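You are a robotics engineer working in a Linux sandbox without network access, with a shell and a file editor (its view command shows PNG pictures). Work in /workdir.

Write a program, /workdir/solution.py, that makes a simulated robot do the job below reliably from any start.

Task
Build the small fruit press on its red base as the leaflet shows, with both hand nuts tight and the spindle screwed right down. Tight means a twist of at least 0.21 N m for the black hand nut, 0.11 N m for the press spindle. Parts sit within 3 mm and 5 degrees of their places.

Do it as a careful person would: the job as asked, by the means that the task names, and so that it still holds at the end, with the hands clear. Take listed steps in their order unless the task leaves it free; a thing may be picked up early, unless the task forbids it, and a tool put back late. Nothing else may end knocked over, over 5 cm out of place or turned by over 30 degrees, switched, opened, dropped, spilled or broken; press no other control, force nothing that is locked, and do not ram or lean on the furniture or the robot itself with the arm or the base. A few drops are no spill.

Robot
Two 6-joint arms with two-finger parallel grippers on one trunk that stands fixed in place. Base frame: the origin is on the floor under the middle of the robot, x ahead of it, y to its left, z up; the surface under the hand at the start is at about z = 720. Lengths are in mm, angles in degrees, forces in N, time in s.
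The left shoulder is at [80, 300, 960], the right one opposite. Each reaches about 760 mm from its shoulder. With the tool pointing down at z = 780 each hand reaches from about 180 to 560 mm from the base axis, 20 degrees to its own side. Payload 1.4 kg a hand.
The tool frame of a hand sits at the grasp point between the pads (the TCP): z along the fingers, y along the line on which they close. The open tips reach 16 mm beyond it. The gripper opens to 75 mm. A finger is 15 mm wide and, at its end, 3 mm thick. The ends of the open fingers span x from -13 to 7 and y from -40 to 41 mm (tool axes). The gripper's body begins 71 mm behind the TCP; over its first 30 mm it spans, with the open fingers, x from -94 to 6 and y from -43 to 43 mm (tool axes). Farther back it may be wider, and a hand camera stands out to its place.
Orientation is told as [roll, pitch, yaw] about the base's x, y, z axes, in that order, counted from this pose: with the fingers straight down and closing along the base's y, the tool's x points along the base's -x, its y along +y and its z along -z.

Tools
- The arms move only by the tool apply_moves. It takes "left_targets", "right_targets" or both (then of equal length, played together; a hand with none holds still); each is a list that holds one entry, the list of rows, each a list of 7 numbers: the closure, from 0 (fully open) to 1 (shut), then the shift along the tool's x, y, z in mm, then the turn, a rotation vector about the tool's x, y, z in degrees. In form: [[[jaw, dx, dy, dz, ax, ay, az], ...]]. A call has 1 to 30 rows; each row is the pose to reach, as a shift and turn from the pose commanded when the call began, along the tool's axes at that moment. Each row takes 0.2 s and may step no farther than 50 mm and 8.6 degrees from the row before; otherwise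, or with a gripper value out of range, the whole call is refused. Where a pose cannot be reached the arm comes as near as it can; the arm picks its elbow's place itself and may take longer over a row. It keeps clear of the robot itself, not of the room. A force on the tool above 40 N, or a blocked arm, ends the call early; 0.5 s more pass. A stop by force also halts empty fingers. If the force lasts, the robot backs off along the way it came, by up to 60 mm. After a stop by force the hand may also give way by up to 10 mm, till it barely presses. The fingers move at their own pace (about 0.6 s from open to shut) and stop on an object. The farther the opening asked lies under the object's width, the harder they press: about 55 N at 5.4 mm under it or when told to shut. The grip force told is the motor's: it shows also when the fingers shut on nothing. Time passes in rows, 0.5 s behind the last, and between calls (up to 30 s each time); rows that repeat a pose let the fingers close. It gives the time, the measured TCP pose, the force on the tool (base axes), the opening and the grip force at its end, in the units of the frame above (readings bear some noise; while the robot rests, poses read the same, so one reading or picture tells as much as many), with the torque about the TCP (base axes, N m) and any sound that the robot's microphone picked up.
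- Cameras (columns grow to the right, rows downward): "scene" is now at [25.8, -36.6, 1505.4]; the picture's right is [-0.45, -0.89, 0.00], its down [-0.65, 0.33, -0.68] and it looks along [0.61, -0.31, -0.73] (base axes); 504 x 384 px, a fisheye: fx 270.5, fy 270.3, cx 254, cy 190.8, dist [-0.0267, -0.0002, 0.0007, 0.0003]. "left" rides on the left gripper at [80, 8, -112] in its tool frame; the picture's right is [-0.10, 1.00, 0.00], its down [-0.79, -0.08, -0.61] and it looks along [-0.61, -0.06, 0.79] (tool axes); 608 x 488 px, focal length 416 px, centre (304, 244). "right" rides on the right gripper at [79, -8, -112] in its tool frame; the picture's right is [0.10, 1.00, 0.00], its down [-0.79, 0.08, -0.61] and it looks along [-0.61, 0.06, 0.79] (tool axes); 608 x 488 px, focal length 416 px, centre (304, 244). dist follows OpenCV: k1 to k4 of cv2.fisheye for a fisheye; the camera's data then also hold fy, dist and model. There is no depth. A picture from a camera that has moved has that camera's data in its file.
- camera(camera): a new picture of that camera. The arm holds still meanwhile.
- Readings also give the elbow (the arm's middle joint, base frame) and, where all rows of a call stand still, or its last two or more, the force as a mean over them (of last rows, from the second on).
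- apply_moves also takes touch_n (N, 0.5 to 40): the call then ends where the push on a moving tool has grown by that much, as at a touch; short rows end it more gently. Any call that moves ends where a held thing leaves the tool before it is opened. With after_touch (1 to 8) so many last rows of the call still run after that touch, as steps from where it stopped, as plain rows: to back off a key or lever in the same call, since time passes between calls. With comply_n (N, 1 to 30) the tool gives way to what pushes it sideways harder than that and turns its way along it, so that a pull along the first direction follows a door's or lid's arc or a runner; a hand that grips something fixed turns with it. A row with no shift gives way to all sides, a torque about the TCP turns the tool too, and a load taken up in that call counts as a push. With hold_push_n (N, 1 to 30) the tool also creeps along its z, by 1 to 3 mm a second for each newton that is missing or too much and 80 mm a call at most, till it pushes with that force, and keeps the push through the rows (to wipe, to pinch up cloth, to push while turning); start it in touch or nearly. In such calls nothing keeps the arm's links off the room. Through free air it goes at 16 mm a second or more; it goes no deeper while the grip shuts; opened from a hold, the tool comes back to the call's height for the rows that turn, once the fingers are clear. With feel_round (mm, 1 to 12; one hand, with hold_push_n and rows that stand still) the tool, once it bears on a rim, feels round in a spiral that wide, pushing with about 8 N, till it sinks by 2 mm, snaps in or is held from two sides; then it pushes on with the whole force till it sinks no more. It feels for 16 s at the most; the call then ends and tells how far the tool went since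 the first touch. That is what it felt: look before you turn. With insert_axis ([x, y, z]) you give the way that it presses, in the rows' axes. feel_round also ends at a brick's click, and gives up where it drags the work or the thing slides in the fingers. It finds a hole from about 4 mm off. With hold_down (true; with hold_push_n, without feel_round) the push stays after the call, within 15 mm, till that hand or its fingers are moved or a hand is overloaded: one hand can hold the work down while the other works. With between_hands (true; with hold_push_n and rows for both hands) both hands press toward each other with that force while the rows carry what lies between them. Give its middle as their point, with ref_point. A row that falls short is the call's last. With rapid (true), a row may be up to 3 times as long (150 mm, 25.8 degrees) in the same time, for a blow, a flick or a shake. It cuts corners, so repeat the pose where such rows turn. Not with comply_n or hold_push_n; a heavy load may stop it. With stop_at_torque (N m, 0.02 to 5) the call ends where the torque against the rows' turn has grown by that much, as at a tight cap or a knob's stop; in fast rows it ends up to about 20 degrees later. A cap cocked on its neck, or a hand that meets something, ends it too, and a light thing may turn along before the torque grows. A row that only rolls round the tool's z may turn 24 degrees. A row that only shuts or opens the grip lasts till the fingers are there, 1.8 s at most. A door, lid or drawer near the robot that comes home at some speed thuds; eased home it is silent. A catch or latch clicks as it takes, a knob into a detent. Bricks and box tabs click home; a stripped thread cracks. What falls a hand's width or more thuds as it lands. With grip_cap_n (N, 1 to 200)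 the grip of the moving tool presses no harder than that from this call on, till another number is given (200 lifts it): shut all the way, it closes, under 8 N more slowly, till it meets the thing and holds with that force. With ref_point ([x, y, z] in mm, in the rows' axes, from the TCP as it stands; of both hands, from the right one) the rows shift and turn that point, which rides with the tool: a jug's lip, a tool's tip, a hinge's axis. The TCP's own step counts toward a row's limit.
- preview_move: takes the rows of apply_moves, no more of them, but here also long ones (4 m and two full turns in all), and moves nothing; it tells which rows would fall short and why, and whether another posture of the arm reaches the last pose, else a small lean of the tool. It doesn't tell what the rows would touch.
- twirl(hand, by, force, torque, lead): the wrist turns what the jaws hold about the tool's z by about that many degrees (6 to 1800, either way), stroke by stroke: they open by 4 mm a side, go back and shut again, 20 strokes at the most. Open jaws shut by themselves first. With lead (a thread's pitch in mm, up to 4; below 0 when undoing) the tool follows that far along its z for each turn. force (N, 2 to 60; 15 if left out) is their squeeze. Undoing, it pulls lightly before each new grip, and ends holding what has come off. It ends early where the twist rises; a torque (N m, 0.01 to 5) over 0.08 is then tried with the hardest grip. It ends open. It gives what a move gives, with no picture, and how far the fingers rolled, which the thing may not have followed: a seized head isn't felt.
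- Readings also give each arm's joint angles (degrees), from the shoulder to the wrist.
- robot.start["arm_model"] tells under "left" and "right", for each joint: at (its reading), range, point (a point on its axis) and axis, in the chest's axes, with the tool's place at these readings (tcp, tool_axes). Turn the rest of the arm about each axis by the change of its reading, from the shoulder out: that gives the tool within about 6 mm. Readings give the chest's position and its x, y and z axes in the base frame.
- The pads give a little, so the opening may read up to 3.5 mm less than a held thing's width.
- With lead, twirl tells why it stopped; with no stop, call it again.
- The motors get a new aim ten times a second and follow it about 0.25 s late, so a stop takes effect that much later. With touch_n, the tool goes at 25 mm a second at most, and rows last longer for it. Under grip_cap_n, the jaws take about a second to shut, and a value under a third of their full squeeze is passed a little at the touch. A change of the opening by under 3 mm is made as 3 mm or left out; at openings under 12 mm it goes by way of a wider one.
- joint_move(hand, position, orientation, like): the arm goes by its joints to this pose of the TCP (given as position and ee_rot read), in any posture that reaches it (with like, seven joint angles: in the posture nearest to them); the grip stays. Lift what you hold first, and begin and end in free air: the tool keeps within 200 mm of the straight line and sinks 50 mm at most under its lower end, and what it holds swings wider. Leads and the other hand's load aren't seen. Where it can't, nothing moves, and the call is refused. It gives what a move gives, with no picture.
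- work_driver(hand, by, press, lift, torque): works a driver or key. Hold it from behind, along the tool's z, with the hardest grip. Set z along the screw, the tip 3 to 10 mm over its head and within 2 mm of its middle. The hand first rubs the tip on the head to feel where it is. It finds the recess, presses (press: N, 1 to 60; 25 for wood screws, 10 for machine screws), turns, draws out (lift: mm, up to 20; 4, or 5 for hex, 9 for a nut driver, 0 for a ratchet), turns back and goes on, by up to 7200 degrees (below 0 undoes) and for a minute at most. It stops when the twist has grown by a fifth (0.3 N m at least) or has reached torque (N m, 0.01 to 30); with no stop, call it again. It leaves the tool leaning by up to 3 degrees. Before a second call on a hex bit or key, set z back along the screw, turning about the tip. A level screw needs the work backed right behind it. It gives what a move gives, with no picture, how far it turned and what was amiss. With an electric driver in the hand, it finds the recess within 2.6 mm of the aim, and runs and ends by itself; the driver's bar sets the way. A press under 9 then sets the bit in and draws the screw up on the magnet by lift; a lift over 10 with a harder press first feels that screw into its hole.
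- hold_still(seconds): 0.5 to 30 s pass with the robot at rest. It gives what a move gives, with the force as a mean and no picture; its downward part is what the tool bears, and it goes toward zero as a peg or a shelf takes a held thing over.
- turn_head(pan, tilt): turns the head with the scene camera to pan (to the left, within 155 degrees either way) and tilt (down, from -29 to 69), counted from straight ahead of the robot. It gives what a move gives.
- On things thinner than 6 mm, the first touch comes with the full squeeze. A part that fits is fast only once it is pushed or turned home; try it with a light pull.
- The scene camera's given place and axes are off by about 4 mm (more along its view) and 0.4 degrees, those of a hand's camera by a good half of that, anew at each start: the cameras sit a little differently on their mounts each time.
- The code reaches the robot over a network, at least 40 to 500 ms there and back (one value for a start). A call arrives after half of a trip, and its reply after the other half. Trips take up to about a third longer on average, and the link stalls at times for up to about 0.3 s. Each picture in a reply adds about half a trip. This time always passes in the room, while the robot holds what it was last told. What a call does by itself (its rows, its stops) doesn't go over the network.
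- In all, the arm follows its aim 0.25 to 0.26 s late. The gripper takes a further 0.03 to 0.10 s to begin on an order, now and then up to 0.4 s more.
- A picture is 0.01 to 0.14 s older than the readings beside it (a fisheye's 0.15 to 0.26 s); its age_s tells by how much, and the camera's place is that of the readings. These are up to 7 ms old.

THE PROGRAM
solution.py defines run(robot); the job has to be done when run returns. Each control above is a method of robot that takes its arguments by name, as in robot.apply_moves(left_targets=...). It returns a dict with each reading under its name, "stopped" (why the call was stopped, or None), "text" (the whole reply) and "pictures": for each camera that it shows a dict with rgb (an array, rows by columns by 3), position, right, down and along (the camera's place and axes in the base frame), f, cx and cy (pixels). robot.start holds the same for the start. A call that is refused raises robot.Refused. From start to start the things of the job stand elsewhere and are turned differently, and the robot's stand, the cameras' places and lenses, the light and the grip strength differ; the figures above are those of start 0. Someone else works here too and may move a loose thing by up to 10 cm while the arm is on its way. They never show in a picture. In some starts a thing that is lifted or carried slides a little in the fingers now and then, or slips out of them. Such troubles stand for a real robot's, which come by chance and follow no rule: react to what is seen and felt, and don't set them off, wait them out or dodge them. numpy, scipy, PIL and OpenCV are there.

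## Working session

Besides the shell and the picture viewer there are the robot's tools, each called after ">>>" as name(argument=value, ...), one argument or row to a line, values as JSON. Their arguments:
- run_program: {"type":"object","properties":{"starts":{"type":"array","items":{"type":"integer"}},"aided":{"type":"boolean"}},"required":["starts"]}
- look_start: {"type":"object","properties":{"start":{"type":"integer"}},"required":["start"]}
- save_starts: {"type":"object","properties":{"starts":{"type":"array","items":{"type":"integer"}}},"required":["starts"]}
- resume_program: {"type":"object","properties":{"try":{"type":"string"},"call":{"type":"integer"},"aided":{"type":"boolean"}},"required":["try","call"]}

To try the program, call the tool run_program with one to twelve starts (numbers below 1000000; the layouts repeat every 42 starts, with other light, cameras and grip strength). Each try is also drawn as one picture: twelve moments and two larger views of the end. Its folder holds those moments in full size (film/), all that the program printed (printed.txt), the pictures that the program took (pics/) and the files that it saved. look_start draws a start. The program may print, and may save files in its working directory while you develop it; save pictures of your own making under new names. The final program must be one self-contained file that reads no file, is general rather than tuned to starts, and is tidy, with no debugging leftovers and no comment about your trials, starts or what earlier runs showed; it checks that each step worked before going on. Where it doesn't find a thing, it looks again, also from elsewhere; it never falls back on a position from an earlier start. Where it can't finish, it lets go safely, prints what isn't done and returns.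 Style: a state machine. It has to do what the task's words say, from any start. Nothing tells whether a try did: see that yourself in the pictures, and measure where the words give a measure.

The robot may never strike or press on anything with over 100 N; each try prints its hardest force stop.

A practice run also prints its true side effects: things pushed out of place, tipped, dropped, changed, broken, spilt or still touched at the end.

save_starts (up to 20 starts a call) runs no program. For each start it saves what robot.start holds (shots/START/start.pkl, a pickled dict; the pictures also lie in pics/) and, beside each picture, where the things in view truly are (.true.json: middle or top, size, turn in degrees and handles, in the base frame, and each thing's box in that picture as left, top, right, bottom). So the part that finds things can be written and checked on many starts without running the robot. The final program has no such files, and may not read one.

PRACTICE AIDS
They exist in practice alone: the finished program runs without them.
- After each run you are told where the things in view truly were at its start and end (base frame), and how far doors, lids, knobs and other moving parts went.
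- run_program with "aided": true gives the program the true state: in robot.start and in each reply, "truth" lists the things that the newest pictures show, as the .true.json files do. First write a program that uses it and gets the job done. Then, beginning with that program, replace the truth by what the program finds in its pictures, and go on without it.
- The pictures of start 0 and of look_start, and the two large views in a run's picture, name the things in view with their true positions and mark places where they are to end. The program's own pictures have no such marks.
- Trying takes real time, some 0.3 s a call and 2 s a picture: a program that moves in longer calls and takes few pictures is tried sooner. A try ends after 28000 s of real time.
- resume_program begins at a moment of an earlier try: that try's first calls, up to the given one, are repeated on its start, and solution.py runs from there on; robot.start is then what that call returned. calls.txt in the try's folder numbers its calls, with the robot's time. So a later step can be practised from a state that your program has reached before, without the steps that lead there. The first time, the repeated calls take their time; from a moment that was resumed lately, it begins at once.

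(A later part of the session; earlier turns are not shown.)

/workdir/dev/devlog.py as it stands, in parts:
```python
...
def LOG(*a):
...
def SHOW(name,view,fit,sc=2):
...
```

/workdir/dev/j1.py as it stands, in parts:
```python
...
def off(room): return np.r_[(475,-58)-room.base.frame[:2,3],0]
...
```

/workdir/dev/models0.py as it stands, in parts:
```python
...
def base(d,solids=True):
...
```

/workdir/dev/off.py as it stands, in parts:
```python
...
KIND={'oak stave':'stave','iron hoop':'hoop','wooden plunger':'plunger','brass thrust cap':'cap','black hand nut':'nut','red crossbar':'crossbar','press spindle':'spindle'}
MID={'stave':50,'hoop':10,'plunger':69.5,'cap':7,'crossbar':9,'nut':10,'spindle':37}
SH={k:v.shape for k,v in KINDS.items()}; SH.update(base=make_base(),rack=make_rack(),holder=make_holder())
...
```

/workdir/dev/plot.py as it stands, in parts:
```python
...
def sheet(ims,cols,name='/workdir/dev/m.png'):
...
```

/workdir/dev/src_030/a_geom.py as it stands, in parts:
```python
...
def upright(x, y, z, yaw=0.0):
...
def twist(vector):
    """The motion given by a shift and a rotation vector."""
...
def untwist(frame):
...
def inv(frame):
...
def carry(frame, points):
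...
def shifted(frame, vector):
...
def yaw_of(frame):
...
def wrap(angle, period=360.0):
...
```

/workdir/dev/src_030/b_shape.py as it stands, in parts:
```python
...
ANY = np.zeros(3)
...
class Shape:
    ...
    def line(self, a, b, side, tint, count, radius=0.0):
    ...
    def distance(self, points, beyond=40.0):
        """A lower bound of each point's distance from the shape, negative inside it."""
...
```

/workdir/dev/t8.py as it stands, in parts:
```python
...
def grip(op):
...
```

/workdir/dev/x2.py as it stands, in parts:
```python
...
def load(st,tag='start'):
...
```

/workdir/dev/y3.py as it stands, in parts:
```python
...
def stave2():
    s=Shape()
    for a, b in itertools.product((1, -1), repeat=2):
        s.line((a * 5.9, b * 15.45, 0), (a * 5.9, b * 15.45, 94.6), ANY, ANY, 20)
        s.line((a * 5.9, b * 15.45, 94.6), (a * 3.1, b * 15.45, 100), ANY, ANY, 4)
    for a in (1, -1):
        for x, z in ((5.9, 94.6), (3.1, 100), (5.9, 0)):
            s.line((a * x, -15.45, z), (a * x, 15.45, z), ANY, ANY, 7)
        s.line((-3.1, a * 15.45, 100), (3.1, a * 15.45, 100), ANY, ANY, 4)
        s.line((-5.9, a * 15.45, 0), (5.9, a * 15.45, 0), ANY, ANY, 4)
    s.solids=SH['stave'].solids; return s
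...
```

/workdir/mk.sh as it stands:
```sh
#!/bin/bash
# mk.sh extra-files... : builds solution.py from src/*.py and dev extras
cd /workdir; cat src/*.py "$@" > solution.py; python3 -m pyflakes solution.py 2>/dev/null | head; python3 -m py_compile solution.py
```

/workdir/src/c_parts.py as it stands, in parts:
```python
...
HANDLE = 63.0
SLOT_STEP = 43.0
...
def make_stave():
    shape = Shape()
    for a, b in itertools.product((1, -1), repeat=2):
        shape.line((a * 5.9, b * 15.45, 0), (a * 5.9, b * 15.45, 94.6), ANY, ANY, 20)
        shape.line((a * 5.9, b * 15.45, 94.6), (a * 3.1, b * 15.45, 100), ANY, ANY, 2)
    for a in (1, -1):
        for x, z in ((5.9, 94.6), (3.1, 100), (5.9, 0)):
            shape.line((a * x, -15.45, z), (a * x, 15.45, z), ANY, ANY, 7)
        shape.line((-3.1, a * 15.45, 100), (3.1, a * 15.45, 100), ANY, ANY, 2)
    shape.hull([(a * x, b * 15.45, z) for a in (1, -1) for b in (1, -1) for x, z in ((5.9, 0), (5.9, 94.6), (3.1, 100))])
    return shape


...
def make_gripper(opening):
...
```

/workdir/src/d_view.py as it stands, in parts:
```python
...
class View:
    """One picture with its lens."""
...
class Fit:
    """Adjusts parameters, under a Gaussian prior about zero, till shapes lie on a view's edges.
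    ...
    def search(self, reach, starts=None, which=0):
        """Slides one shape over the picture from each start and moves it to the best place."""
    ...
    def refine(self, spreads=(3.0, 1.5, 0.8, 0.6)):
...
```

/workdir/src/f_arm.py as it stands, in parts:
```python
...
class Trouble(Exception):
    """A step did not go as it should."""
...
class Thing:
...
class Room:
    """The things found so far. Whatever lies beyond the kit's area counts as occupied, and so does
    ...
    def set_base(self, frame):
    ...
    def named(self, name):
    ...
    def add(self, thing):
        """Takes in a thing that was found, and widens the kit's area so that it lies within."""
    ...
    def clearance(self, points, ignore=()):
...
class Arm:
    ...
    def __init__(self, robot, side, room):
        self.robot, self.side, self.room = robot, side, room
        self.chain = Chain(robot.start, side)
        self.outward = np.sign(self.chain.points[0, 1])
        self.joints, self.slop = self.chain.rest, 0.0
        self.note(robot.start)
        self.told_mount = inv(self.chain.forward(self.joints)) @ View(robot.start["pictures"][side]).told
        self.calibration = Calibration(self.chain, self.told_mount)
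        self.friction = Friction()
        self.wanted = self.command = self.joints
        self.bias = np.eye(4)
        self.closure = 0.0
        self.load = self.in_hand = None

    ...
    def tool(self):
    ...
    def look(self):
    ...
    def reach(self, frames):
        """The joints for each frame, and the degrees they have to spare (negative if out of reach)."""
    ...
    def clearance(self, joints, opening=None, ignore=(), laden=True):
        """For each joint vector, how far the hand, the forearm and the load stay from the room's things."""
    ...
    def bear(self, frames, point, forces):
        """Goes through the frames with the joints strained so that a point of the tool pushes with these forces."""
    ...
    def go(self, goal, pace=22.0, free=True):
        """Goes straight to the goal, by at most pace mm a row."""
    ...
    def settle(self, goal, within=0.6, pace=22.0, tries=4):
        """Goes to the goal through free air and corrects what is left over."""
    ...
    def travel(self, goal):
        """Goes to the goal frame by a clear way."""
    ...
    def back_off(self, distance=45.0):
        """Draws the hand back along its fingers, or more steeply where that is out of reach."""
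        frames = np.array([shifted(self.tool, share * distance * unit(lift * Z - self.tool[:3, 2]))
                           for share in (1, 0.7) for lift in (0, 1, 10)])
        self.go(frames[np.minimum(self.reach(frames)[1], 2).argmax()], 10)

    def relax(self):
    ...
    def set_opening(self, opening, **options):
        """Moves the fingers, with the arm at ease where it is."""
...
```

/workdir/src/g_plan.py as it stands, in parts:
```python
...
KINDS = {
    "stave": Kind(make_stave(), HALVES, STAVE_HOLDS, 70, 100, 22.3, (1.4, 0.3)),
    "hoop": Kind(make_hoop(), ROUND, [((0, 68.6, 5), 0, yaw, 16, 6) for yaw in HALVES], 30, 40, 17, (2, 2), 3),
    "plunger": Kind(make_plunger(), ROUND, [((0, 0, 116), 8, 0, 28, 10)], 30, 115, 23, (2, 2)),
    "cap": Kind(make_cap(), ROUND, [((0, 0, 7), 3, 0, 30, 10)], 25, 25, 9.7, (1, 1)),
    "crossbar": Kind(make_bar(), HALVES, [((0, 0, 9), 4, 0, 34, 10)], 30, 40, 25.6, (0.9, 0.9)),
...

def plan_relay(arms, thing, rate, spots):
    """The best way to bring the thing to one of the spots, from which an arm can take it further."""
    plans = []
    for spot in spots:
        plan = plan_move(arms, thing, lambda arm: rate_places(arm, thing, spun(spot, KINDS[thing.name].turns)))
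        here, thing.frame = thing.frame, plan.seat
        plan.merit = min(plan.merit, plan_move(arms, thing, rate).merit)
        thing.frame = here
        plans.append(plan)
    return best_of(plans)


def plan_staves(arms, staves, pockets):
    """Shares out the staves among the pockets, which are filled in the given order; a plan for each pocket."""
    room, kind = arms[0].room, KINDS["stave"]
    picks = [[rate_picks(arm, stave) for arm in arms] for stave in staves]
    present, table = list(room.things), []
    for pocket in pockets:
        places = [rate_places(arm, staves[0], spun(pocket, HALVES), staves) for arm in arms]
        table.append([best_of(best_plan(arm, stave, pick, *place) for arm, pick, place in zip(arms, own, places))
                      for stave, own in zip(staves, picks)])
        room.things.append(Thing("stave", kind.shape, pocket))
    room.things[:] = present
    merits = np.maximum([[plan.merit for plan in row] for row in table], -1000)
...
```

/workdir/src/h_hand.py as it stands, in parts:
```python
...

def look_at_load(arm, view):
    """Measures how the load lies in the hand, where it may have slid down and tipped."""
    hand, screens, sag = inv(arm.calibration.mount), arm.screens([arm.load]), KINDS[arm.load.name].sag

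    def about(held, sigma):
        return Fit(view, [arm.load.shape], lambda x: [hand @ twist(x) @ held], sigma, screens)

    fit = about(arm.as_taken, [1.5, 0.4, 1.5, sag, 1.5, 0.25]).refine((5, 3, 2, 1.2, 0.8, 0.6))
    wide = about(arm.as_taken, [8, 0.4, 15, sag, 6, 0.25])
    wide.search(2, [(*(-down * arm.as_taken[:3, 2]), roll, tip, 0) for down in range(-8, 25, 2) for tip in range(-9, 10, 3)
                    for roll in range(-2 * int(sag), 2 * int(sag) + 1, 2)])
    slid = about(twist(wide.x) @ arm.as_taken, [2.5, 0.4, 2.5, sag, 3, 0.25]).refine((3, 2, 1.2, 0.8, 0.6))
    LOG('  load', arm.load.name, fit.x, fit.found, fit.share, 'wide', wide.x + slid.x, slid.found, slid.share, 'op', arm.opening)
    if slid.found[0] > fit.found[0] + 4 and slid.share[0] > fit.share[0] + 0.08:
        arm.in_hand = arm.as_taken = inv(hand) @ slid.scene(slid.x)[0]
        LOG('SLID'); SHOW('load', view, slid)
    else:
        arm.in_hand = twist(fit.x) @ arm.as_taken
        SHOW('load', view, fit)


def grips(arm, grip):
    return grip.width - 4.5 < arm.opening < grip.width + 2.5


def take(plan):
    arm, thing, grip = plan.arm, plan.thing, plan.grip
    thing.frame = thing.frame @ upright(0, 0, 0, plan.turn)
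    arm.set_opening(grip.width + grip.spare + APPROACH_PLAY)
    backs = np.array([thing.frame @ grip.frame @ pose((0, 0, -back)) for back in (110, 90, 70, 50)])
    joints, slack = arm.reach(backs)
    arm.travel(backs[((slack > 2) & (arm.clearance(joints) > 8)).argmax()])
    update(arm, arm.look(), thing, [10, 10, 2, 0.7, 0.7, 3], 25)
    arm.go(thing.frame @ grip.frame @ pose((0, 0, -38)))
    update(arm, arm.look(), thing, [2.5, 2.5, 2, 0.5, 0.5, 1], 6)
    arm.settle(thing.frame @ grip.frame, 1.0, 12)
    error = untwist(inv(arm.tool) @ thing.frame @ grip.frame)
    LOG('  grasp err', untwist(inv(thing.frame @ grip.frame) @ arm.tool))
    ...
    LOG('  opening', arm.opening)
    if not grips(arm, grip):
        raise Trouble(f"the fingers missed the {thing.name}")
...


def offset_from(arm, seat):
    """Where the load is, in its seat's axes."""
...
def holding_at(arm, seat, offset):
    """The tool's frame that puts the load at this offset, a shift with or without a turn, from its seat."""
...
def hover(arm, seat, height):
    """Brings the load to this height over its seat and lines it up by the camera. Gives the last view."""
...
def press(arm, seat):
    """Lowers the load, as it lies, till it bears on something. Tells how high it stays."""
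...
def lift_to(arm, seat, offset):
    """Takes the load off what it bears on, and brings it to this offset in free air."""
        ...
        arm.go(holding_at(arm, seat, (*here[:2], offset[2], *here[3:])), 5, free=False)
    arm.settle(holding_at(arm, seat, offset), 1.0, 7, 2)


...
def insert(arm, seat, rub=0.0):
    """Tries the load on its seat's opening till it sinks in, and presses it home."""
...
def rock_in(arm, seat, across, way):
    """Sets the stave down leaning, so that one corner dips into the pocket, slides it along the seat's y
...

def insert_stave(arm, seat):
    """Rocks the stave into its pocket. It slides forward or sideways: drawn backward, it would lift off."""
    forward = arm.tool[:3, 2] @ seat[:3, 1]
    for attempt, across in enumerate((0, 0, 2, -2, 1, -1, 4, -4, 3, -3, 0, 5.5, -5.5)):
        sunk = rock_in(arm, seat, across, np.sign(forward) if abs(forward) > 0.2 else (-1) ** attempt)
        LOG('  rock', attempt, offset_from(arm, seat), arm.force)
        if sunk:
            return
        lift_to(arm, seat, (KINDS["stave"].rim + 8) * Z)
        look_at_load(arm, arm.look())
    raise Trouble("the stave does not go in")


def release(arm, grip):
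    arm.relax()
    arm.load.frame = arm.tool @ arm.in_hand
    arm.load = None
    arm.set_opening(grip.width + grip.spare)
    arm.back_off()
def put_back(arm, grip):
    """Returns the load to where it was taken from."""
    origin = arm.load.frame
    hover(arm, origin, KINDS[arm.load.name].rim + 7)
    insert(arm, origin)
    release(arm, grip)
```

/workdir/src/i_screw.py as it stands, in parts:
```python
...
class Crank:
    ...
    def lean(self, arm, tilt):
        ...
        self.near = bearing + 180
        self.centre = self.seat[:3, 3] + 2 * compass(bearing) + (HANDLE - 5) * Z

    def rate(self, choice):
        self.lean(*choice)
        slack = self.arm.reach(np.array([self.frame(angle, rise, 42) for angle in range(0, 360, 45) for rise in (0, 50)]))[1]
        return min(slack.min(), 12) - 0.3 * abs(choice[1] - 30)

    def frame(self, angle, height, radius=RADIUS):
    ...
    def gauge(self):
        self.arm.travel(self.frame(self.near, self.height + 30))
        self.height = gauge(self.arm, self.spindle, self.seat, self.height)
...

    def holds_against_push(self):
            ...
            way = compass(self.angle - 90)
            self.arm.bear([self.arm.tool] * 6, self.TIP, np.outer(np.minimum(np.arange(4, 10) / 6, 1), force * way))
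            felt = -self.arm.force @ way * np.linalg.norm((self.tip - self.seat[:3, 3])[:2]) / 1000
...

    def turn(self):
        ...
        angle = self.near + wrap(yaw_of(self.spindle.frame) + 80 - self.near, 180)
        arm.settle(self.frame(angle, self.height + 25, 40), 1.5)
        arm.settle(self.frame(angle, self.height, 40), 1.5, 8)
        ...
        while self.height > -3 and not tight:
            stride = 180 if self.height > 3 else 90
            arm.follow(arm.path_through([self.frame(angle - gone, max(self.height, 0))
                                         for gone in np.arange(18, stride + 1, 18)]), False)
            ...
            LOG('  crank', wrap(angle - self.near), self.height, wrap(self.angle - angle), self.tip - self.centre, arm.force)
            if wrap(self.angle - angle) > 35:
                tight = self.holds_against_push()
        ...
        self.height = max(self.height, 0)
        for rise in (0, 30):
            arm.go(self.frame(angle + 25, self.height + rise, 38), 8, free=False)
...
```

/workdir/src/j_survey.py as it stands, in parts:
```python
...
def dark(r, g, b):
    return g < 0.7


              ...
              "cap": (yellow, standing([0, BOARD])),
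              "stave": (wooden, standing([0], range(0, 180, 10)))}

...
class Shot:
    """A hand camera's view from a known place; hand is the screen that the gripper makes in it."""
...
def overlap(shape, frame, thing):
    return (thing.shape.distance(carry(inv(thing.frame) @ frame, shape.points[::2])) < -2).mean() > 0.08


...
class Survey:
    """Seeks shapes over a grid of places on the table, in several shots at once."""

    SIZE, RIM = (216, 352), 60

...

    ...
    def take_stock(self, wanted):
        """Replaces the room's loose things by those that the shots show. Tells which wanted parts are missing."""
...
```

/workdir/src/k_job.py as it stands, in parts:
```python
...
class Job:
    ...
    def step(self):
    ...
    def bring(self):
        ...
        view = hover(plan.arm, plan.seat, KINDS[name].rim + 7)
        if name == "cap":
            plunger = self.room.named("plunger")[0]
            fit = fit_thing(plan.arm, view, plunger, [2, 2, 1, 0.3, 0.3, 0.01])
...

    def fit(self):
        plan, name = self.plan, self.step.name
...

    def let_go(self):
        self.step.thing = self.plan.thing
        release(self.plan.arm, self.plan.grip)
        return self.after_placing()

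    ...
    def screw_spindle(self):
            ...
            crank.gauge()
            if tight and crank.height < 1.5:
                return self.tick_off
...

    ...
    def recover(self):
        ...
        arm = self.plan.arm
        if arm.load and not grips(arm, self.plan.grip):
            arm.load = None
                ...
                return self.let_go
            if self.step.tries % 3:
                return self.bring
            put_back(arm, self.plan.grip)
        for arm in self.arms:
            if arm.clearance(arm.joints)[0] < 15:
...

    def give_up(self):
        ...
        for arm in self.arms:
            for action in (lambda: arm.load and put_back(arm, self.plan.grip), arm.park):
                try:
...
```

```bash
cd /workdir; cp -r src dev/src_031; python3 - <<'E'
import re
def sub(f,a,b,n=1):
    s=open('src/'+f).read(); assert s.count(a)>=1,(f,a); open('src/'+f,'w').write(s.replace(a,b) if n==0 else s.replace(a,b,n))
# stave samples
sub('c_parts.py','(a * 3.1, b * 15.45, 100), ANY, ANY, 2)\n    for a','(a * 3.1, b * 15.45, 100), ANY, ANY, 4)\n    for a')
sub('c_parts.py','''        shape.line((-3.1, a * 15.45, 100), (3.1, a * 15.45, 100), ANY, ANY, 2)
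''','''        for x, z in ((3.1, 100), (5.9, 0)):
            shape.line((-x, a * 15.45, z), (x, a * 15.45, z), ANY, ANY, 4)
''')
# overlap
sub('j_survey.py','''    return (thing.shape.distance(carry(inv(thing.frame) @ frame, shape.points[::2])) < -2).mean() > 0.08
''','''    skin, cores = (thing.shape.distance(carry(inv(thing.frame) @ frame, points)) < -2
                   for points in (shape.points[::2], [middle for _, middle, _ in shape.solids]))
    return skin.mean() > 0.08 or cores.mean() > 0.3
''')
# back off
sub('f_arm.py','''                           for share in (1, 0.7) for lift in (0, 1, 10)])
        self.go(frames[np.minimum(self.reach(frames)[1], 2).argmax()], 10)
''','''                           for share in (1, 0.7, 0.45) for lift in (0, 1, 10)])
        misses = self.calibration.joints(inv(self.bias) @ frames, self.joints)[1]
        self.go(frames[np.maximum(misses, 0.2).argmin()], 10)
''')
sub('f_arm.py','self.load = self.in_hand = None','self.load = self.grip = self.in_hand = self.as_taken = None')
s=open('src/h_hand.py').read()
a=s.index('def look_at_load'); b=s.index('def take(plan)')
s=s[:a]+'''def look_at_load(arm, view):
    """Measures how the load lies in the hand, where it may have slid down and tipped."""
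    hand, screens, sag = inv(arm.calibration.mount), arm.screens([arm.load]), KINDS[arm.load.name].sag

    def about(motion, sigma):
        return Fit(view, [arm.load.shape], lambda x: [hand @ twist(x) @ twist(motion) @ arm.as_taken], sigma, screens)

    def moved(fit):
        return untwist(inv(hand) @ fit.scene(fit.x)[0] @ inv(arm.as_taken))

    def merit(fit):
        shift, turn = np.linalg.norm(moved(fit).reshape(2, 3), axis=1)
        return 3 * fit.found[0] - 2 * fit.expected[0] - 8 * min(shift / 3.5, 1) ** 2 - 0.2 * shift - turn

    slides = [(*(-down * arm.as_taken[:3, 2]), 0, 0, 0) for down in range(-6, 25, 2)]
    wide = about(np.zeros(6), [8, 0.4, 15, sag, 6, 0.25])
    wide.search(2, [np.add(slide, (0, 0, 0, roll, tip, 0)) for slide in slides for tip in range(-9, 10, 3)
                    for roll in range(-2 * int(sag), 2 * int(sag) + 1, 2)])
    fit = max((about(start, [1.5, 0.4, 1.5, sag, 2, 0.25]).refine() for start in (*slides, wide.x)), key=merit)
    motion = moved(fit)
    arm.in_hand = twist(motion) @ arm.as_taken
    LOG('  load', arm.load.name, motion, fit.found, fit.share, 'op', arm.opening); SHOW('load', view, fit)
    if np.abs(motion).max() > 3:
        arm.as_taken = arm.in_hand
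        LOG('SLID')


def grips(arm):
    return arm.grip.width - 4.5 < arm.opening < arm.grip.width + 2.5


def holds_badly(arm):
    shift, turn = np.linalg.norm(untwist(arm.in_hand @ arm.grip.frame).reshape(2, 3), axis=1)
    return shift > 9 or turn > 7


'''+s[b:]
s=s.replace('''    thing.frame = thing.frame @ upright(0, 0, 0, plan.turn)
    arm.set_opening(''','''    thing.frame, arm.grip = thing.frame @ upright(0, 0, 0, plan.turn), grip
    arm.set_opening(''').replace('if not grips(arm, grip):','if not grips(arm):')
s=s.replace("arm.settle(holding_at(arm, seat, offset), 1.0, 7, 2)","arm.settle(holding_at(arm, seat, offset), 1.0, 7, 3)")
a=s.index('def insert_stave')
s=s[:a]+'''def insert_stave(arm, seat):
    """Rocks the stave into its pocket. It slides forward or sideways: drawn backward, it would lift off."""
    forward = arm.tool[:3, 2] @ seat[:3, 1]
    for attempt, across in enumerate((0, 0, 2, -2, 1, -1, 3.5, -3.5) if arm.grip.width > 20 else (0, 0, 1)):
        sunk = rock_in(arm, seat, across, np.sign(forward) if abs(forward) > 0.2 else (-1) ** attempt)
        LOG('  rock', attempt, offset_from(arm, seat), arm.force)
        if sunk:
            return
        lift_to(arm, seat, (KINDS["stave"].rim + 8) * Z)
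        look_at_load(arm, arm.look())
        if holds_badly(arm):
            break
    raise Trouble("the stave does not go in")


def release(arm):
    arm.relax()
    arm.load.frame = arm.tool @ arm.in_hand
    arm.load = None
    arm.set_opening(arm.grip.width + arm.grip.spare)
    arm.back_off()


def set_down(arm, place):
    """Stands the load on a flat place, or the spindle in its holder."""
    thing = arm.load
    if thing.name == "spindle":
        hover(arm, place, KINDS["spindle"].rim + 9)
        insert(arm, place)
    else:
        hover(arm, place, 12)
        lift_to(arm, place, 8 * Z)
        press(arm, place)
    release(arm)
    thing.frame = upright(*thing.frame[:2, 3], place[2, 3], yaw_of(thing.frame))


'''
open('src/h_hand.py','w').write(s)
sub('i_screw.py','if not grips(arm, grip):','if not grips(arm):')
sub('i_screw.py','''    arm.set_opening(grip.width + grip.spare)
    arm.travel(''','''    arm.grip = grip
    arm.set_opening(grip.width + grip.spare)
    arm.travel(''')
sub('i_screw.py','(HANDLE - 5) * Z','(HANDLE - 11) * Z')
sub('i_screw.py','self.arm.bear([self.arm.tool] * 6, self.TIP,','''frame = shifted(self.arm.tool, (self.centre + max(self.height, 0) * Z - self.tip) * Z)
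            self.arm.bear([frame] * 6, self.TIP,''')
sub('i_screw.py','''            stride = 180 if self.height > 3 else 90
''','''            stride = 180 if self.height > 3.5 else 54
''')
sub('i_screw.py','if wrap(self.angle - angle) > 35:','if wrap(self.angle - angle) > 32:')
sub('i_screw.py','self.arm.travel(self.frame(self.near, self.height + 30))','self.arm.travel(self.frame(self.near, self.height + 36))')
sub('i_screw.py','''        arm.settle(self.frame(angle, self.height + 25, 40), 1.5)''','''        arm.settle(self.frame(angle, self.height + 31, 40), 1.5)''')
sub('i_screw.py','for rise in (0, 30):','for rise in (0, 36):')
sub('i_screw.py','for rise in (0, 50)]))[1]','for rise in (0, 54)]))[1]')
s=open('src/g_plan.py').read()
a=s.index('def plan_relay'); b=s.index('def plan_staves')
s=s[:a]+'''def resting_place(arm):
    """Where the arm can stand its load for a new grip: a stave on a block of a rack, all else where it was."""
    thing = arm.load
    if thing.name != "stave":
        return thing.frame
    places = [rack.frame @ upright(SLOT_STEP * block + shift, 0, 26, yaw) for rack in arm.room.named("rack")
              for block in (-1.5, -0.5, 0.5, 1.5) for shift in (0, -4, 4) for yaw in range(0, 360, 45)]
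    joints, slack = arm.reach(np.array(places) @ inv(arm.in_hand))
    feet = np.array([carry(place, thing.shape.points[thing.shape.points[:, 2] > 30]) for place in places])
    merits = (np.minimum(slack, 12) + np.minimum(arm.clearance(joints, arm.opening + 18, laden=False), 12)
              + 2 * np.minimum(arm.room.clearance(feet, [thing]).min(1), 12))
    return places[merits.argmax()]


'''+s[b:]
open('src/g_plan.py','w').write(s)
sub('k_job.py','''        if name == "cap":
            plunger''','''        if holds_badly(plan.arm) and self.step.tries < 3:
            return self.regrip
        if name == "cap":
            plunger''')
sub('k_job.py','''    def fit(self):''','''    def regrip(self):
        LOG('REGRIP')
        set_down(self.plan.arm, resting_place(self.plan.arm))
        return self.choose

    def fit(self):''')
sub('k_job.py','release(self.plan.arm, self.plan.grip)','release(self.plan.arm)')
sub('k_job.py','crank.height < 1.5','crank.height < 3')
sub('k_job.py','if arm.load and not grips(arm, self.plan.grip):','if arm.load and not grips(arm):')
sub('k_job.py','''            if self.step.tries % 3:
                return self.bring
            put_back(arm, self.plan.grip)
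''','''            return self.bring if self.failed == self.regrip else self.regrip
''')
sub('k_job.py','lambda: arm.load and put_back(arm, self.plan.grip)','lambda: arm.load and set_down(arm, resting_place(arm))')
E
cat dev/x2.py
```

```text
from off import *
import time,core
WANT=['stave']*10+['hoop','plunger','cap','crossbar','nut','nut','spindle']
def load(st,tag='start'):
    S=[s for s in pickle.load(open(f'/workdir/runs/{st}/shots.pkl','rb')) if s['tag']==tag and s['side']!='scene']
    room=Room(); room.set_base(upright(475,-59,720)); shots=[]; T=[]
    for s in S:
        sc=[(make_gripper(s['opening']),inv(s['mount']),1.5)]+[(t.shape,inv(s['eye'])@t.frame,1.5) for t in room.things]
        shots.append(Shot(View(s['pic']),s['eye'],sc[0])); T+=s['truth']
    return room,shots,T
if __name__=='__main__':
  if 'v' in sys.argv: core.LOG=lambda *a: print(*[round(float(x),2) if isinstance(x,float) else x for x in a])
  for st in sys.argv[1].split(','):
    t0=time.time(); room,shots,T=load('030_start'+st); m=Survey(room,shots).take_stock(WANT); E=[]
    for t in room.things:
        if t.name in MID:
            TT=[q['centre']-carry(t.frame,MID[t.name]*Z) for q in T if KIND.get(q['name'])==t.name]; E.append(int(min(np.linalg.norm(TT,axis=1))) if TT else -1)
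    S=pickle.load(open(f'/workdir/runs/030_start{st}/shots.pkl','rb'))[0]; t1=time.time(); B=find_base(View(S['pic']))
    print(st,int(t1-t0),m,E,None if B is None else (B[:3,3],round(yaw_of(B),1)),int(time.time()-t1),flush=True)
```

```bash
cd /workdir; sed -i 's/"stave": (wooden, standing(\[0\], range(0, 180, 10)))/"stave": (wooden, standing([0, 26], range(0, 180, 10)))/' src/j_survey.py; cd dev; cat > x2.py <<'E'
from off import *
import time,core
WANT=['stave']*10+['hoop','plunger','cap','crossbar','nut','nut','spindle']
def load(st,tag=0):
    S=[s for s in pickle.load(open(f'/workdir/runs/{st}/shots.pkl','rb')) if s['tag']==tag]
    room=Room(); room.set_base([t[1] for t in S[0]['things'] if t[0]=='base'][0]); shots=[]; T=[]
    room.things+=[Thing(n,SH[n],f,True) for n,f,b in S[0]['things'] if b and n in KINDS]
    for s in S:
        shots.append(Shot(View(s['pic']),s['eye'],(make_gripper(s['opening']),inv(s['mount']),1.5))); T+=s['truth']
    return room,shots,T
if __name__=='__main__':
  if 'v' in sys.argv: core.LOG=lambda *a: print(*[round(float(x),2) if isinstance(x,float) else x for x in a])
  for st in sys.argv[1].split(','):
    st,tag=(st+':0').split(':')[:2]; run,st=st.split('_')
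    t0=time.time(); room,shots,T=load(f'{run}_start{st}',int(tag)); W=list(WANT)
    for t in room.things:
        if t.name in W: W.remove(t.name)
    m=Survey(room,shots).take_stock(W); E=[]; off=np.r_[(475,-58)-room.base.frame[:2,3],0]
    for t in room.things:
        if t.name in MID and not t.built:
            TT=[q['centre']-off-carry(t.frame,MID[t.name]*Z) for q in T if KIND.get(q['name'])==t.name]; E.append(int(min(np.linalg.norm(TT,axis=1))) if TT else -1)
    print(st,int(time.time()-t0),m,E,flush=True)
E
python3 x2.py 031_16,031_17,031_18,031_18:1; python3 x2.py 031_17 v | grep -E "rack|find" | head; python3 x2.py 031_17 v | grep -A12 "find crossbar" | head -0
```

```text
16 17 [] [0, 0, 0, 0, 0, 0, 0, 0, 0, 0, 1, 1, 1, 7, 364, -1, 1]
17 17 [] [0, 0, 0, 0, 1, 0, 0, 0, 0, 0, 1, 1, 1, 1, 0, -1, 1]
18 17 [] [1, 1, 1, 1, 0, 0, 1, 0, 0, 0, 1, 0, 0, 1, 1, -1, 6]
18 20 ['stave'] [0, 0, 0, 0, 0, 1, 1, 0, 0, 1, 0, 0, 1, 1, -1, 6]
  rack [ 400.8  -233.02  720.  ] 897.5 [0, 1, 2, 3, 4, 5]
  rack [448.15 136.23 720.  ] 1220.0 [0, 1, 2, 3, 4, 5]
  rack [405.17 137.14 720.  ] 858.5 [0, 2, 3, 4, 5]
  rack [ 357.83 -233.56  720.  ] 655.5 [0, 2, 3, 4, 5]
  rack [ 443.86 -232.61  720.  ] 662.5 [0, 1, 2, 3, 4]
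  rack [491.1 135.3 720. ] 971.5 [0, 1, 2, 3, 4]
  rack [362.16 138.03 720.  ] 560.5 [0, 3, 4, 5]
  find crossbar
  find hoop
  find plunger
```

```bash
cd /workdir/dev; python3 x2.py 031_16 v | grep -A26 "find nut"; python3 x2.py 031_18 v | grep -A8 "find cap"; cat > x5.py <<'E'
from off import *
S=[s for s in pickle.load(open(f'/workdir/runs/{sys.argv[1]}/shots.pkl','rb')) if s['tag']==int(sys.argv[2])][:8]
sheet([cv2.resize(np.asarray(s['pic']['rgb'])[::-1,::-1,::-1],None,fx=.75,fy=.75,interpolation=cv2.INTER_AREA) for s in S],4)
E
python3 x5.py 031_start16 0
```

```text
  find nut
   exam [431.59 234.6  720.  ] 0.0 104 118 0.8 0.98
   exam [369.09 214.6  726.  ] 0.0 132 143 0.85 0.52
   exam [714.09   9.6  726.  ] 0.0 58 75 0.67 0.6
   exam [ 721.59 -187.9   726.  ] 0.0 84 158 0.49 0.7
   exam [ 734.09 -212.9   720.  ] 0.0 61 116 0.48 0.96
   exam [501.59 217.1  720.  ] 0.0 148 230 0.61 0.36
  find spindle
   exam [499.09 217.1  726.  ] 0.0 244 261 0.89 0.9
   exam [ 689.09 -192.9   726.  ] 96.0 73 157 0.43 0.61
   exam [ 711.59 -162.9   726.  ] 12.0 94 222 0.4 0.85
   exam [ 734.09 -175.4   726.  ] 84.0 92 173 0.5 0.4
   exam [691.59  12.1  726.  ] 168.0 50 95 0.47 0.56
  find cap
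   exam [309.09 229.6  726.  ] 0.0 93 98 0.85 0.8
   exam [501.59 217.1  720.  ] 0.0 84 127 0.6 0.75
   exam [ 384.09 -535.4   726.  ] 0.0 23 59 0.32 0.92
   exam [671.59 134.6  726.  ] 0.0 130 283 0.44 0.43
   exam [696.59 139.6  720.  ] 0.0 96 199 0.45 0.67
16 19 [] [0, 0, 0, 0, 0, 0, 0, 0, 0, 0, 1, 1, 1, 7, 364, -1, 1]
  find cap
   exam [440.52 260.68 720.  ] 0.0 75 82 0.8 1.0
   exam [ 400.52 -529.32  720.  ] 0.0 25 59 0.35 0.9
   exam [640.52 280.68 726.  ] 0.0 76 159 0.44 0.25
   exam [695.52 128.18 726.  ] 0.0 103 252 0.39 0.43
   exam [758.02 300.68 726.  ] 0.0 39 167 0.22 0.84
18 21 [] [1, 1, 1, 1, 0, 0, 1, 0, 0, 0, 1, 0, 0, 1, 1, -1, 6]
```

View /workdir/dev/m.png

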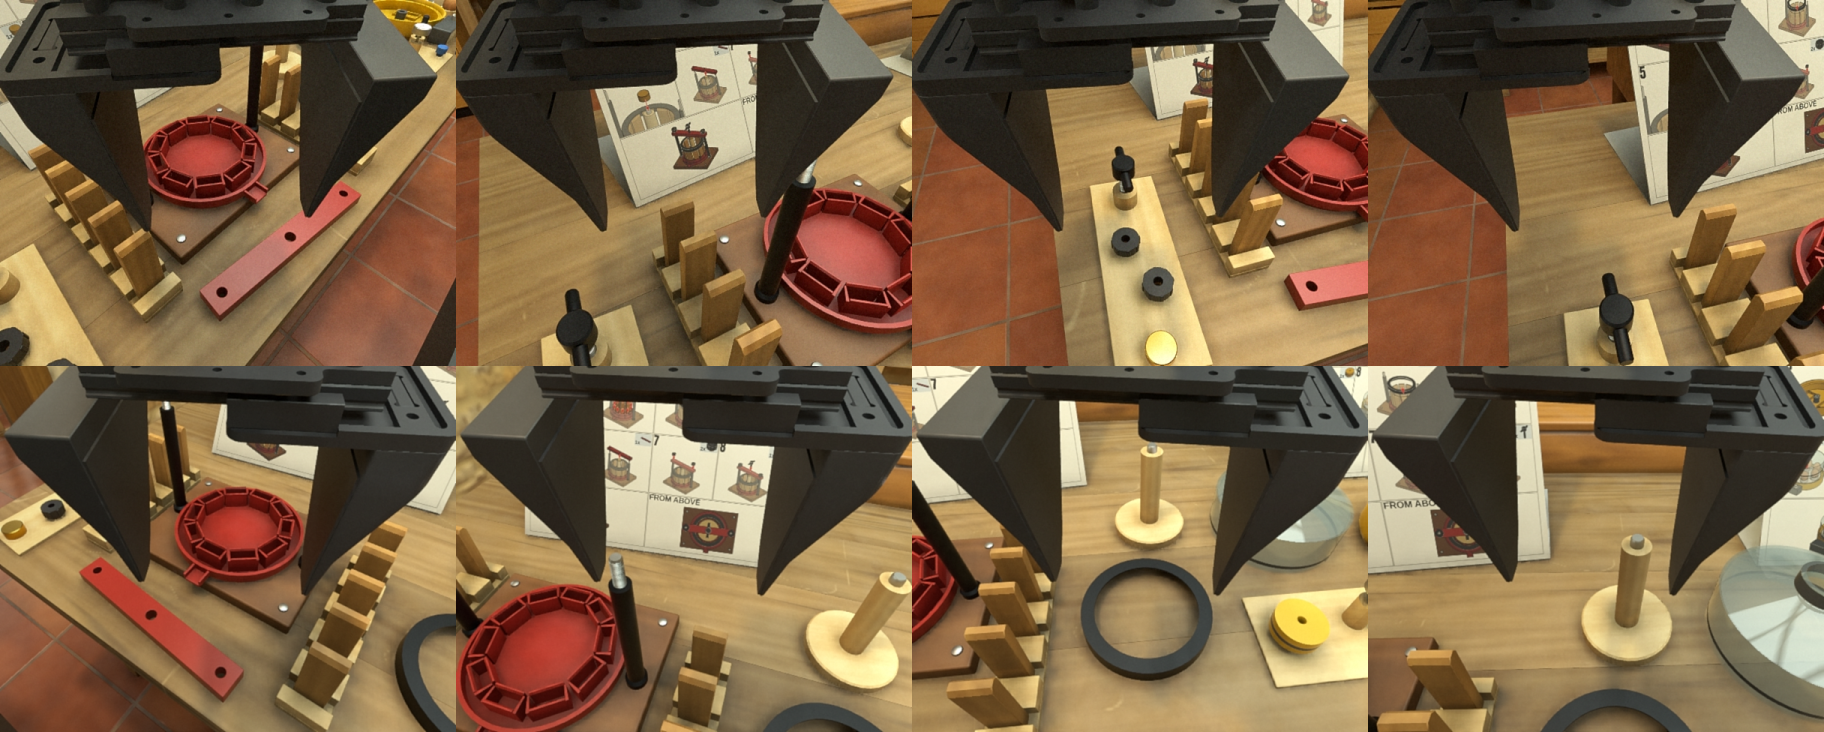

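```bash
cd /workdir; python3 - <<'E'
def sub(f,a,b,n=1):
    s=open('src/'+f).read(); assert s.count(a)>=1,(f,a); open('src/'+f,'w').write(s.replace(a,b,n))
sub('j_survey.py','    return g < 0.7\n','    return (g < 0.7) | (g < 1.1) & (r < 1.4 * b)\n')
sub('j_survey.py','SIZE, RIM = (216, 352), 60','SIZE, RIM = (188, 352), 60')
sub('h_hand.py','[10, 10, 2, 0.7, 0.7, 3], 25)','[10, 10, 3.5, 0.7, 0.7, 3], 25)')
E
cd dev; python3 x2.py 031_16,031_17,031_18,031_16:1,031_16:2;  python3 x2.py 031_16 v | grep -A7 "find nut"; cd ..; ./mk.sh dev/devlog.py dev/j1.py
```

```text
16 17 [] [0, 0, 0, 0, 0, 0, 0, 0, 0, 0, 1, 1, 1, 0, 7, -1, 1]
17 16 [] [0, 0, 0, 0, 1, 0, 0, 0, 0, 0, 1, 1, 1, 1, 0, -1, 1]
18 15 [] [1, 1, 1, 1, 0, 0, 1, 0, 0, 0, 1, 0, 0, 1, 1, -1, 6]
16 19 ['stave'] [1, 1, 0, 0, 7, -1, 1]
16 20 ['stave'] [0, 1, 0, 0, 1, -1, 2]
  find nut
   exam [369.09 214.6  726.  ] 0.0 132 143 0.85 1.0
   exam [431.59 234.6  720.  ] 0.0 104 118 0.8 1.0
   exam [501.59 217.1  720.  ] 0.0 148 230 0.61 0.4
   exam [524.09 207.1  726.  ] 0.0 100 255 0.37 0.57
   exam [526.59 224.6  726.  ] 0.0 103 226 0.43 0.65
   exam [546.59 209.6  726.  ] 0.0 96 237 0.39 0.61
  find spindle
```

>>> run_program(
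  starts=[19,20,21,22,23,24,25,26,27,28,29,30],
  aided=true,
)

```text
start 19: the program ran to its end; ended at 1884 s after 899 calls; force stops 0; side effects: none; picture: runs/032_start19/film.png
truly, at the start (base frame, mm): brass thrust cap middle [373.0, 248.0, 733.0], turned -101.0 degrees; oak stave middle [393.0, 118.0, 778.0], turned -1.0 degrees; oak stave middle [436.0, 118.0, 778.0], turned -1.0 degrees; iron hoop middle [400.0, -377.0, 730.0], turned -82.0 degrees; oak stave middle [479.0, 117.0, 778.0], turned -1.0 degrees; oak stave middle [522.0, 117.0, 778.0], turned -1.0 degrees; wooden plunger middle [574.0, -364.0, 789.0], turned -68.0 degrees; oak stave middle [446.0, -242.0, 778.0], turned -1.0 degrees; oak stave middle [489.0, -243.0, 778.0], turned -1.0 degrees; oak stave middle [565.0, 116.0, 778.0], turned -1.0 degrees; oak stave middle [532.0, -244.0, 778.0], turned -1.0 degrees; oak stave middle [575.0, -244.0, 778.0], turned -1.0 degrees; oak stave middle [403.0, -242.0, 778.0], turned -1.0 degrees; red crossbar middle [324.0, -50.0, 729.0], turned -98.0 degrees; black hand nut middle [430.0, 225.0, 736.0], turned -101.0 degrees; black hand nut middle [491.0, 238.0, 736.0], turned -101.0 degrees
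truly, at the end (base frame, mm): oak stave middle [424.0, -21.0, 796.0], turned -36.0 degrees; oak stave middle [527.0, -96.0, 796.0], turned -36.0 degrees; iron hoop middle [473.0, -59.0, 838.0], turned -32.0 degrees; oak stave middle [423.0, -96.0, 796.0], turned 36.0 degrees; wooden plunger middle [473.0, -57.0, 815.0], turned -20.0 degrees; oak stave middle [526.0, -21.0, 796.0], turned 36.0 degrees; oak stave middle [411.0, -58.0, 796.0], turned 0.0 degrees; oak stave middle [495.0, -119.0, 796.0], turned -72.0 degrees; red crossbar middle [475.0, -59.0, 904.0], turned -90.0 degrees; black hand nut middle [475.0, -163.0, 923.0], turned -86.0 degrees; black hand nut middle [475.0, 47.0, 923.0], turned -63.0 degrees; press spindle middle [475.0, -59.0, 928.0], turned -84.0 degrees; stem thermometer middle [398.0, -614.0, 762.0], turned -90.0 degrees; yellow heater middle [388.0, -532.0, 742.0], turned -90.0 degrees; incubator parts board middle [388.0, -602.0, 743.0], turned -90.0 degrees; blue filler stopper middle [356.0, -682.0, 736.0], turned -90.0 degrees
The press is built.
left 0 troubles 0

start 20: the simulator could not run this start; take another

start 21: the simulator could not run this start; take another

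start 22: the simulator could not run this start; take another

start 23: the program ran to its end; ended at 1895 s after 847 calls; force stops 0; side effects: none; picture: runs/032_start23/film.png
truly, at the start (base frame, mm): brass thrust cap middle [371.0, 239.0, 733.0], turned -89.0 degrees; oak stave middle [401.0, 127.0, 778.0], turned -3.0 degrees; oak stave middle [444.0, 125.0, 778.0], turned -3.0 degrees; iron hoop middle [380.0, -396.0, 730.0], turned -88.0 degrees; oak stave middle [486.0, 122.0, 778.0], turned -3.0 degrees; oak stave middle [529.0, 120.0, 778.0], turned -3.0 degrees; wooden plunger middle [607.0, -367.0, 789.0], turned -98.0 degrees; oak stave middle [439.0, -233.0, 778.0], turned 3.0 degrees; oak stave middle [482.0, -230.0, 778.0], turned 3.0 degrees; oak stave middle [572.0, 118.0, 778.0], turned -3.0 degrees; oak stave middle [525.0, -227.0, 778.0], turned 3.0 degrees; oak stave middle [568.0, -225.0, 778.0], turned 3.0 degrees; oak stave middle [396.0, -235.0, 778.0], turned 3.0 degrees; red crossbar middle [320.0, -131.0, 729.0], turned -86.0 degrees; black hand nut middle [431.0, 227.0, 736.0], turned -89.0 degrees; black hand nut middle [488.0, 252.0, 736.0], turned -89.0 degrees
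truly, at the end (base frame, mm): oak stave middle [527.0, -96.0, 796.0], turned -36.0 degrees; iron hoop middle [476.0, -55.0, 838.0], turned -40.0 degrees; oak stave middle [423.0, -95.0, 796.0], turned 36.0 degrees; oak stave middle [423.0, -21.0, 796.0], turned -36.0 degrees; wooden plunger middle [472.0, -57.0, 815.0], turned -50.0 degrees; oak stave middle [411.0, -58.0, 796.0], turned 0.0 degrees; oak stave middle [527.0, -21.0, 796.0], turned 36.0 degrees; oak stave middle [495.0, -118.0, 796.0], turned -72.0 degrees; red crossbar middle [474.0, -59.0, 904.0], turned -90.0 degrees; black hand nut middle [475.0, 47.0, 923.0], turned -50.0 degrees; black hand nut middle [475.0, -163.0, 923.0], turned 179.0 degrees; press spindle middle [474.0, -59.0, 928.0], turned -95.0 degrees; stem thermometer middle [398.0, -614.0, 762.0], turned -90.0 degrees; yellow heater middle [388.0, -532.0, 742.0], turned -90.0 degrees; incubator parts board middle [388.0, -602.0, 743.0], turned -90.0 degrees; blue filler stopper middle [356.0, -682.0, 736.0], turned -90.0 degrees
The press is built.
left 0 troubles 1

start 24: the program ran to its end; ended at 1399 s after 691 calls; force stops 0; side effects: none; picture: runs/032_start24/film.png
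truly, at the start (base frame, mm): brass thrust cap middle [483.0, 249.0, 733.0], turned -98.0 degrees; oak stave middle [395.0, 107.0, 778.0], turned 1.0 degrees; oak stave middle [438.0, 108.0, 778.0], turned 1.0 degrees; iron hoop middle [415.0, -375.0, 730.0], turned -92.0 degrees; oak stave middle [481.0, 108.0, 778.0], turned 1.0 degrees; oak stave middle [524.0, 109.0, 778.0], turned 1.0 degrees; wooden plunger middle [626.0, -375.0, 789.0], turned -76.0 degrees; oak stave middle [474.0, -239.0, 778.0], turned 7.0 degrees; oak stave middle [516.0, -233.0, 778.0], turned 7.0 degrees; oak stave middle [567.0, 110.0, 778.0], turned 1.0 degrees; oak stave middle [559.0, -228.0, 778.0], turned 7.0 degrees; oak stave middle [602.0, -222.0, 778.0], turned 7.0 degrees; oak stave middle [431.0, -244.0, 778.0], turned 7.0 degrees; red crossbar middle [315.0, 6.0, 729.0], turned -98.0 degrees; black hand nut middle [540.0, 228.0, 736.0], turned -98.0 degrees; black hand nut middle [601.0, 243.0, 736.0], turned -98.0 degrees
truly, at the end (base frame, mm): oak stave middle [424.0, -20.0, 796.0], turned -36.0 degrees; iron hoop middle [474.0, -57.0, 838.0], turned -44.0 degrees; oak stave middle [423.0, -95.0, 796.0], turned 36.0 degrees; wooden plunger middle [472.0, -58.0, 815.0], turned -39.0 degrees; oak stave middle [411.0, -58.0, 796.0], turned 0.0 degrees; oak stave middle [526.0, -21.0, 796.0], turned 36.0 degrees; oak stave middle [527.0, -96.0, 796.0], turned -36.0 degrees; oak stave middle [495.0, -119.0, 796.0], turned 108.0 degrees; red crossbar middle [475.0, -59.0, 904.0], turned -90.0 degrees; black hand nut middle [475.0, 47.0, 923.0], turned -56.0 degrees; black hand nut middle [475.0, -163.0, 932.0], turned 174.0 degrees; press spindle middle [670.0,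 221.0, 763.0], turned -98.0 degrees; stem thermometer middle [398.0, -614.0, 762.0], turned -90.0 degrees; yellow heater middle [388.0, -532.0, 742.0], turned -90.0 degrees; incubator parts board middle [388.0, -602.0, 743.0], turned -90.0 degrees; blue filler stopper middle [356.0, -682.0, 736.0], turned -90.0 degrees
Not done: nut, spindle
Last troubles: the right arm can't reach there; the right arm can't reach there; the right arm can't reach there
left 2 troubles 16

start 25: the simulator could not run this start; take another

start 26: the simulator could not run this start; take another

start 27: the program ran to its end; ended at 2065 s after 983 calls; force stops 15, the hardest at 46 N; side effects: none; picture: runs/032_start27/film.png
truly, at the start (base frame, mm): brass thrust cap middle [447.0, 246.0, 733.0], turned -94.0 degrees; oak stave middle [405.0, 125.0, 778.0], turned 4.0 degrees; oak stave middle [448.0, 128.0, 778.0], turned 4.0 degrees; iron hoop middle [403.0, -380.0, 730.0], turned -98.0 degrees; oak stave middle [491.0, 131.0, 778.0], turned 4.0 degrees; oak stave middle [534.0, 134.0, 778.0], turned 4.0 degrees; wooden plunger middle [648.0, -370.0, 789.0], turned -104.0 degrees; oak stave middle [416.0, -237.0, 778.0], turned 0.0 degrees; oak stave middle [459.0, -237.0, 778.0], turned 0.0 degrees; oak stave middle [577.0, 136.0, 778.0], turned 4.0 degrees; oak stave middle [502.0, -236.0, 778.0], turned 0.0 degrees; oak stave middle [545.0, -236.0, 778.0], turned 0.0 degrees; oak stave middle [373.0, -237.0, 778.0], turned 0.0 degrees; red crossbar middle [340.0, -66.0, 729.0], turned -93.0 degrees; black hand nut middle [506.0, 230.0, 736.0], turned -94.0 degrees; black hand nut middle [566.0, 250.0, 736.0], turned -94.0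 degrees
truly, at the end (base frame, mm): brass thrust cap middle [473.0, -58.0, 883.0], turned -129.0 degrees; oak stave middle [424.0, -21.0, 796.0], turned -36.0 degrees; oak stave middle [527.0, -95.0, 796.0], turned -36.0 degrees; iron hoop middle [478.0, -57.0, 838.0], turned -49.0 degrees; oak stave middle [424.0, -95.0, 796.0], turned 36.0 degrees; wooden plunger middle [472.0, -58.0, 815.0], turned -79.0 degrees; oak stave middle [527.0, -21.0, 796.0], turned 36.0 degrees; oak stave middle [539.0, -58.0, 796.0], turned 0.0 degrees; oak stave middle [412.0, -58.0, 796.0], turned 0.0 degrees; oak stave middle [495.0, 3.0, 796.0], turned 72.0 degrees; oak stave middle [495.0, -119.0, 796.0], turned -72.0 degrees; red crossbar middle [340.0, -62.0, 729.0], turned -93.0 degrees; black hand nut middle [506.0, 230.0, 736.0], turned -94.0 degrees; black hand nut middle [566.0, 250.0, 736.0], turned -94.0 degrees; press spindle middle [635.0, 232.0, 763.0], turned -94.0 degrees; stem thermometer middle [398.0, -614.0, 762.0], turned -90.0 degrees
Not done: crossbar, nut, nut, spindle
Last troubles: the right arm was stopped: stopped in row 5 (right hand): the force on the tool passed its limit at 41 N (the readings are from after the stop); the commanded pose is now the measured one; the right arm was stopped: stopped in row 5 (right hand): the force on the tool passed its limit at 45 N (the readings are from after the stop); the commanded pose is now the measured one; the right arm was stopped: stopped in row 5 (right hand): the force on the tool passed its limit at 41 N (the readings are from after the stop); the commanded pose is now the measured one
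left 4 troubles 16

start 28: the simulator could not run this start; take another

start 29: the program ran to its end; ended at 1846 s after 901 calls; force stops 0; side effects: none; picture: runs/032_start29/film.png
truly, at the start (base frame, mm): brass thrust cap middle [359.0, 219.0, 733.0], turned -81.0 degrees; oak stave middle [389.0, 120.0, 778.0], turned 0.0 degrees; oak stave middle [432.0, 120.0, 778.0], turned 0.0 degrees; iron hoop middle [401.0, -362.0, 730.0], turned -84.0 degrees; oak stave middle [475.0, 120.0, 778.0], turned 0.0 degrees; oak stave middle [518.0, 120.0, 778.0], turned 0.0 degrees; wooden plunger middle [570.0, -344.0, 789.0], turned -70.0 degrees; oak stave middle [480.0, -230.0, 778.0], turned 5.0 degrees; oak stave middle [522.0, -226.0, 778.0], turned 5.0 degrees; oak stave middle [561.0, 120.0, 778.0], turned 0.0 degrees; oak stave middle [565.0, -223.0, 778.0], turned 5.0 degrees; oak stave middle [608.0, -219.0, 778.0], turned 5.0 degrees; oak stave middle [437.0, -234.0, 778.0], turned 5.0 degrees; red crossbar middle [306.0, -52.0, 729.0], turned -92.0 degrees; black hand nut middle [420.0, 216.0, 736.0], turned -81.0 degrees; black hand nut middle [474.0, 249.0, 736.0], turned -81.0 degrees
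truly, at the end (base frame, mm): brass thrust cap middle [472.0, -59.0, 883.0], turned -117.0 degrees; oak stave middle [423.0, -21.0, 796.0], turned -36.0 degrees; oak stave middle [527.0, -96.0, 796.0], turned -36.0 degrees; iron hoop middle [475.0, -57.0, 838.0], turned -35.0 degrees; oak stave middle [423.0, -96.0, 796.0], turned 36.0 degrees; wooden plunger middle [473.0, -60.0, 815.0], turned -46.0 degrees; oak stave middle [411.0, -58.0, 796.0], turned 0.0 degrees; oak stave middle [527.0, -20.0, 796.0], turned 36.0 degrees; oak stave middle [495.0, -119.0, 796.0], turned 108.0 degrees; red crossbar middle [475.0, -59.0, 904.0], turned -90.0 degrees; black hand nut middle [475.0, -163.0, 923.0], turned -95.0 degrees; black hand nut middle [475.0, 47.0, 923.0], turned -66.0 degrees; press spindle middle [475.0, -59.0, 928.0], turned -95.0 degrees; stem thermometer middle [398.0, -614.0, 762.0], turned -90.0 degrees; yellow heater middle [388.0, -532.0, 742.0], turned -90.0 degrees; incubator parts board middle [388.0, -602.0, 743.0], turned -90.0 degrees
The press is built.
left 0 troubles 3

start 30: the program ran to its end; ended at 2163 s after 892 calls; force stops 0; side effects: none; picture: runs/032_start30/film.png
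truly, at the start (base frame, mm): brass thrust cap middle [432.0, 241.0, 733.0], turned -85.0 degrees; oak stave middle [357.0, 135.0, 778.0], turned -4.0 degrees; oak stave middle [399.0, 132.0, 778.0], turned -4.0 degrees; iron hoop middle [399.0, -376.0, 730.0], turned -97.0 degrees; oak stave middle [442.0, 129.0, 778.0], turned -4.0 degrees; oak stave middle [485.0, 125.0, 778.0], turned -4.0 degrees; wooden plunger middle [560.0, -352.0, 789.0], turned -92.0 degrees; oak stave middle [414.0, -241.0, 778.0], turned 4.0 degrees; oak stave middle [457.0, -238.0, 778.0], turned 4.0 degrees; oak stave middle [528.0, 122.0, 778.0], turned -4.0 degrees; oak stave middle [500.0, -235.0, 778.0], turned 4.0 degrees; oak stave middle [543.0, -232.0, 778.0], turned 4.0 degrees; oak stave middle [371.0, -245.0, 778.0], turned 4.0 degrees; red crossbar middle [328.0, -59.0, 729.0], turned -86.0 degrees; black hand nut middle [493.0, 233.0, 736.0], turned -85.0 degrees; black hand nut middle [549.0, 262.0, 736.0], turned -85.0 degrees
truly, at the end (base frame, mm): oak stave middle [527.0, -96.0, 796.0], turned -36.0 degrees; oak stave middle [424.0, -20.0, 796.0], turned -36.0 degrees; iron hoop middle [473.0, -59.0, 838.0], turned -49.0 degrees; oak stave middle [423.0, -96.0, 796.0], turned 36.0 degrees; wooden plunger middle [474.0, -59.0, 815.0], turned -57.0 degrees; oak stave middle [411.0, -58.0, 796.0], turned 0.0 degrees; oak stave middle [527.0, -21.0, 796.0], turned 37.0 degrees; oak stave middle [494.0, -119.0, 796.0], turned -72.0 degrees; red crossbar middle [474.0, -57.0, 904.0], turned -90.0 degrees; black hand nut middle [475.0, 47.0, 923.0], turned -37.0 degrees; black hand nut middle [475.0, -163.0, 923.0], turned -119.0 degrees; press spindle middle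 [474.0, -57.0, 928.0], turned -91.0 degrees; stem thermometer middle [398.0, -614.0, 762.0], turned -90.0 degrees; yellow heater middle [388.0, -532.0, 742.0], turned -90.0 degrees; incubator parts board middle [388.0, -602.0, 743.0], turned -90.0 degrees; blue filler stopper middle [356.0, -682.0, 736.0], turned -90.0 degrees
The press is built.
left 0 troubles 3
```

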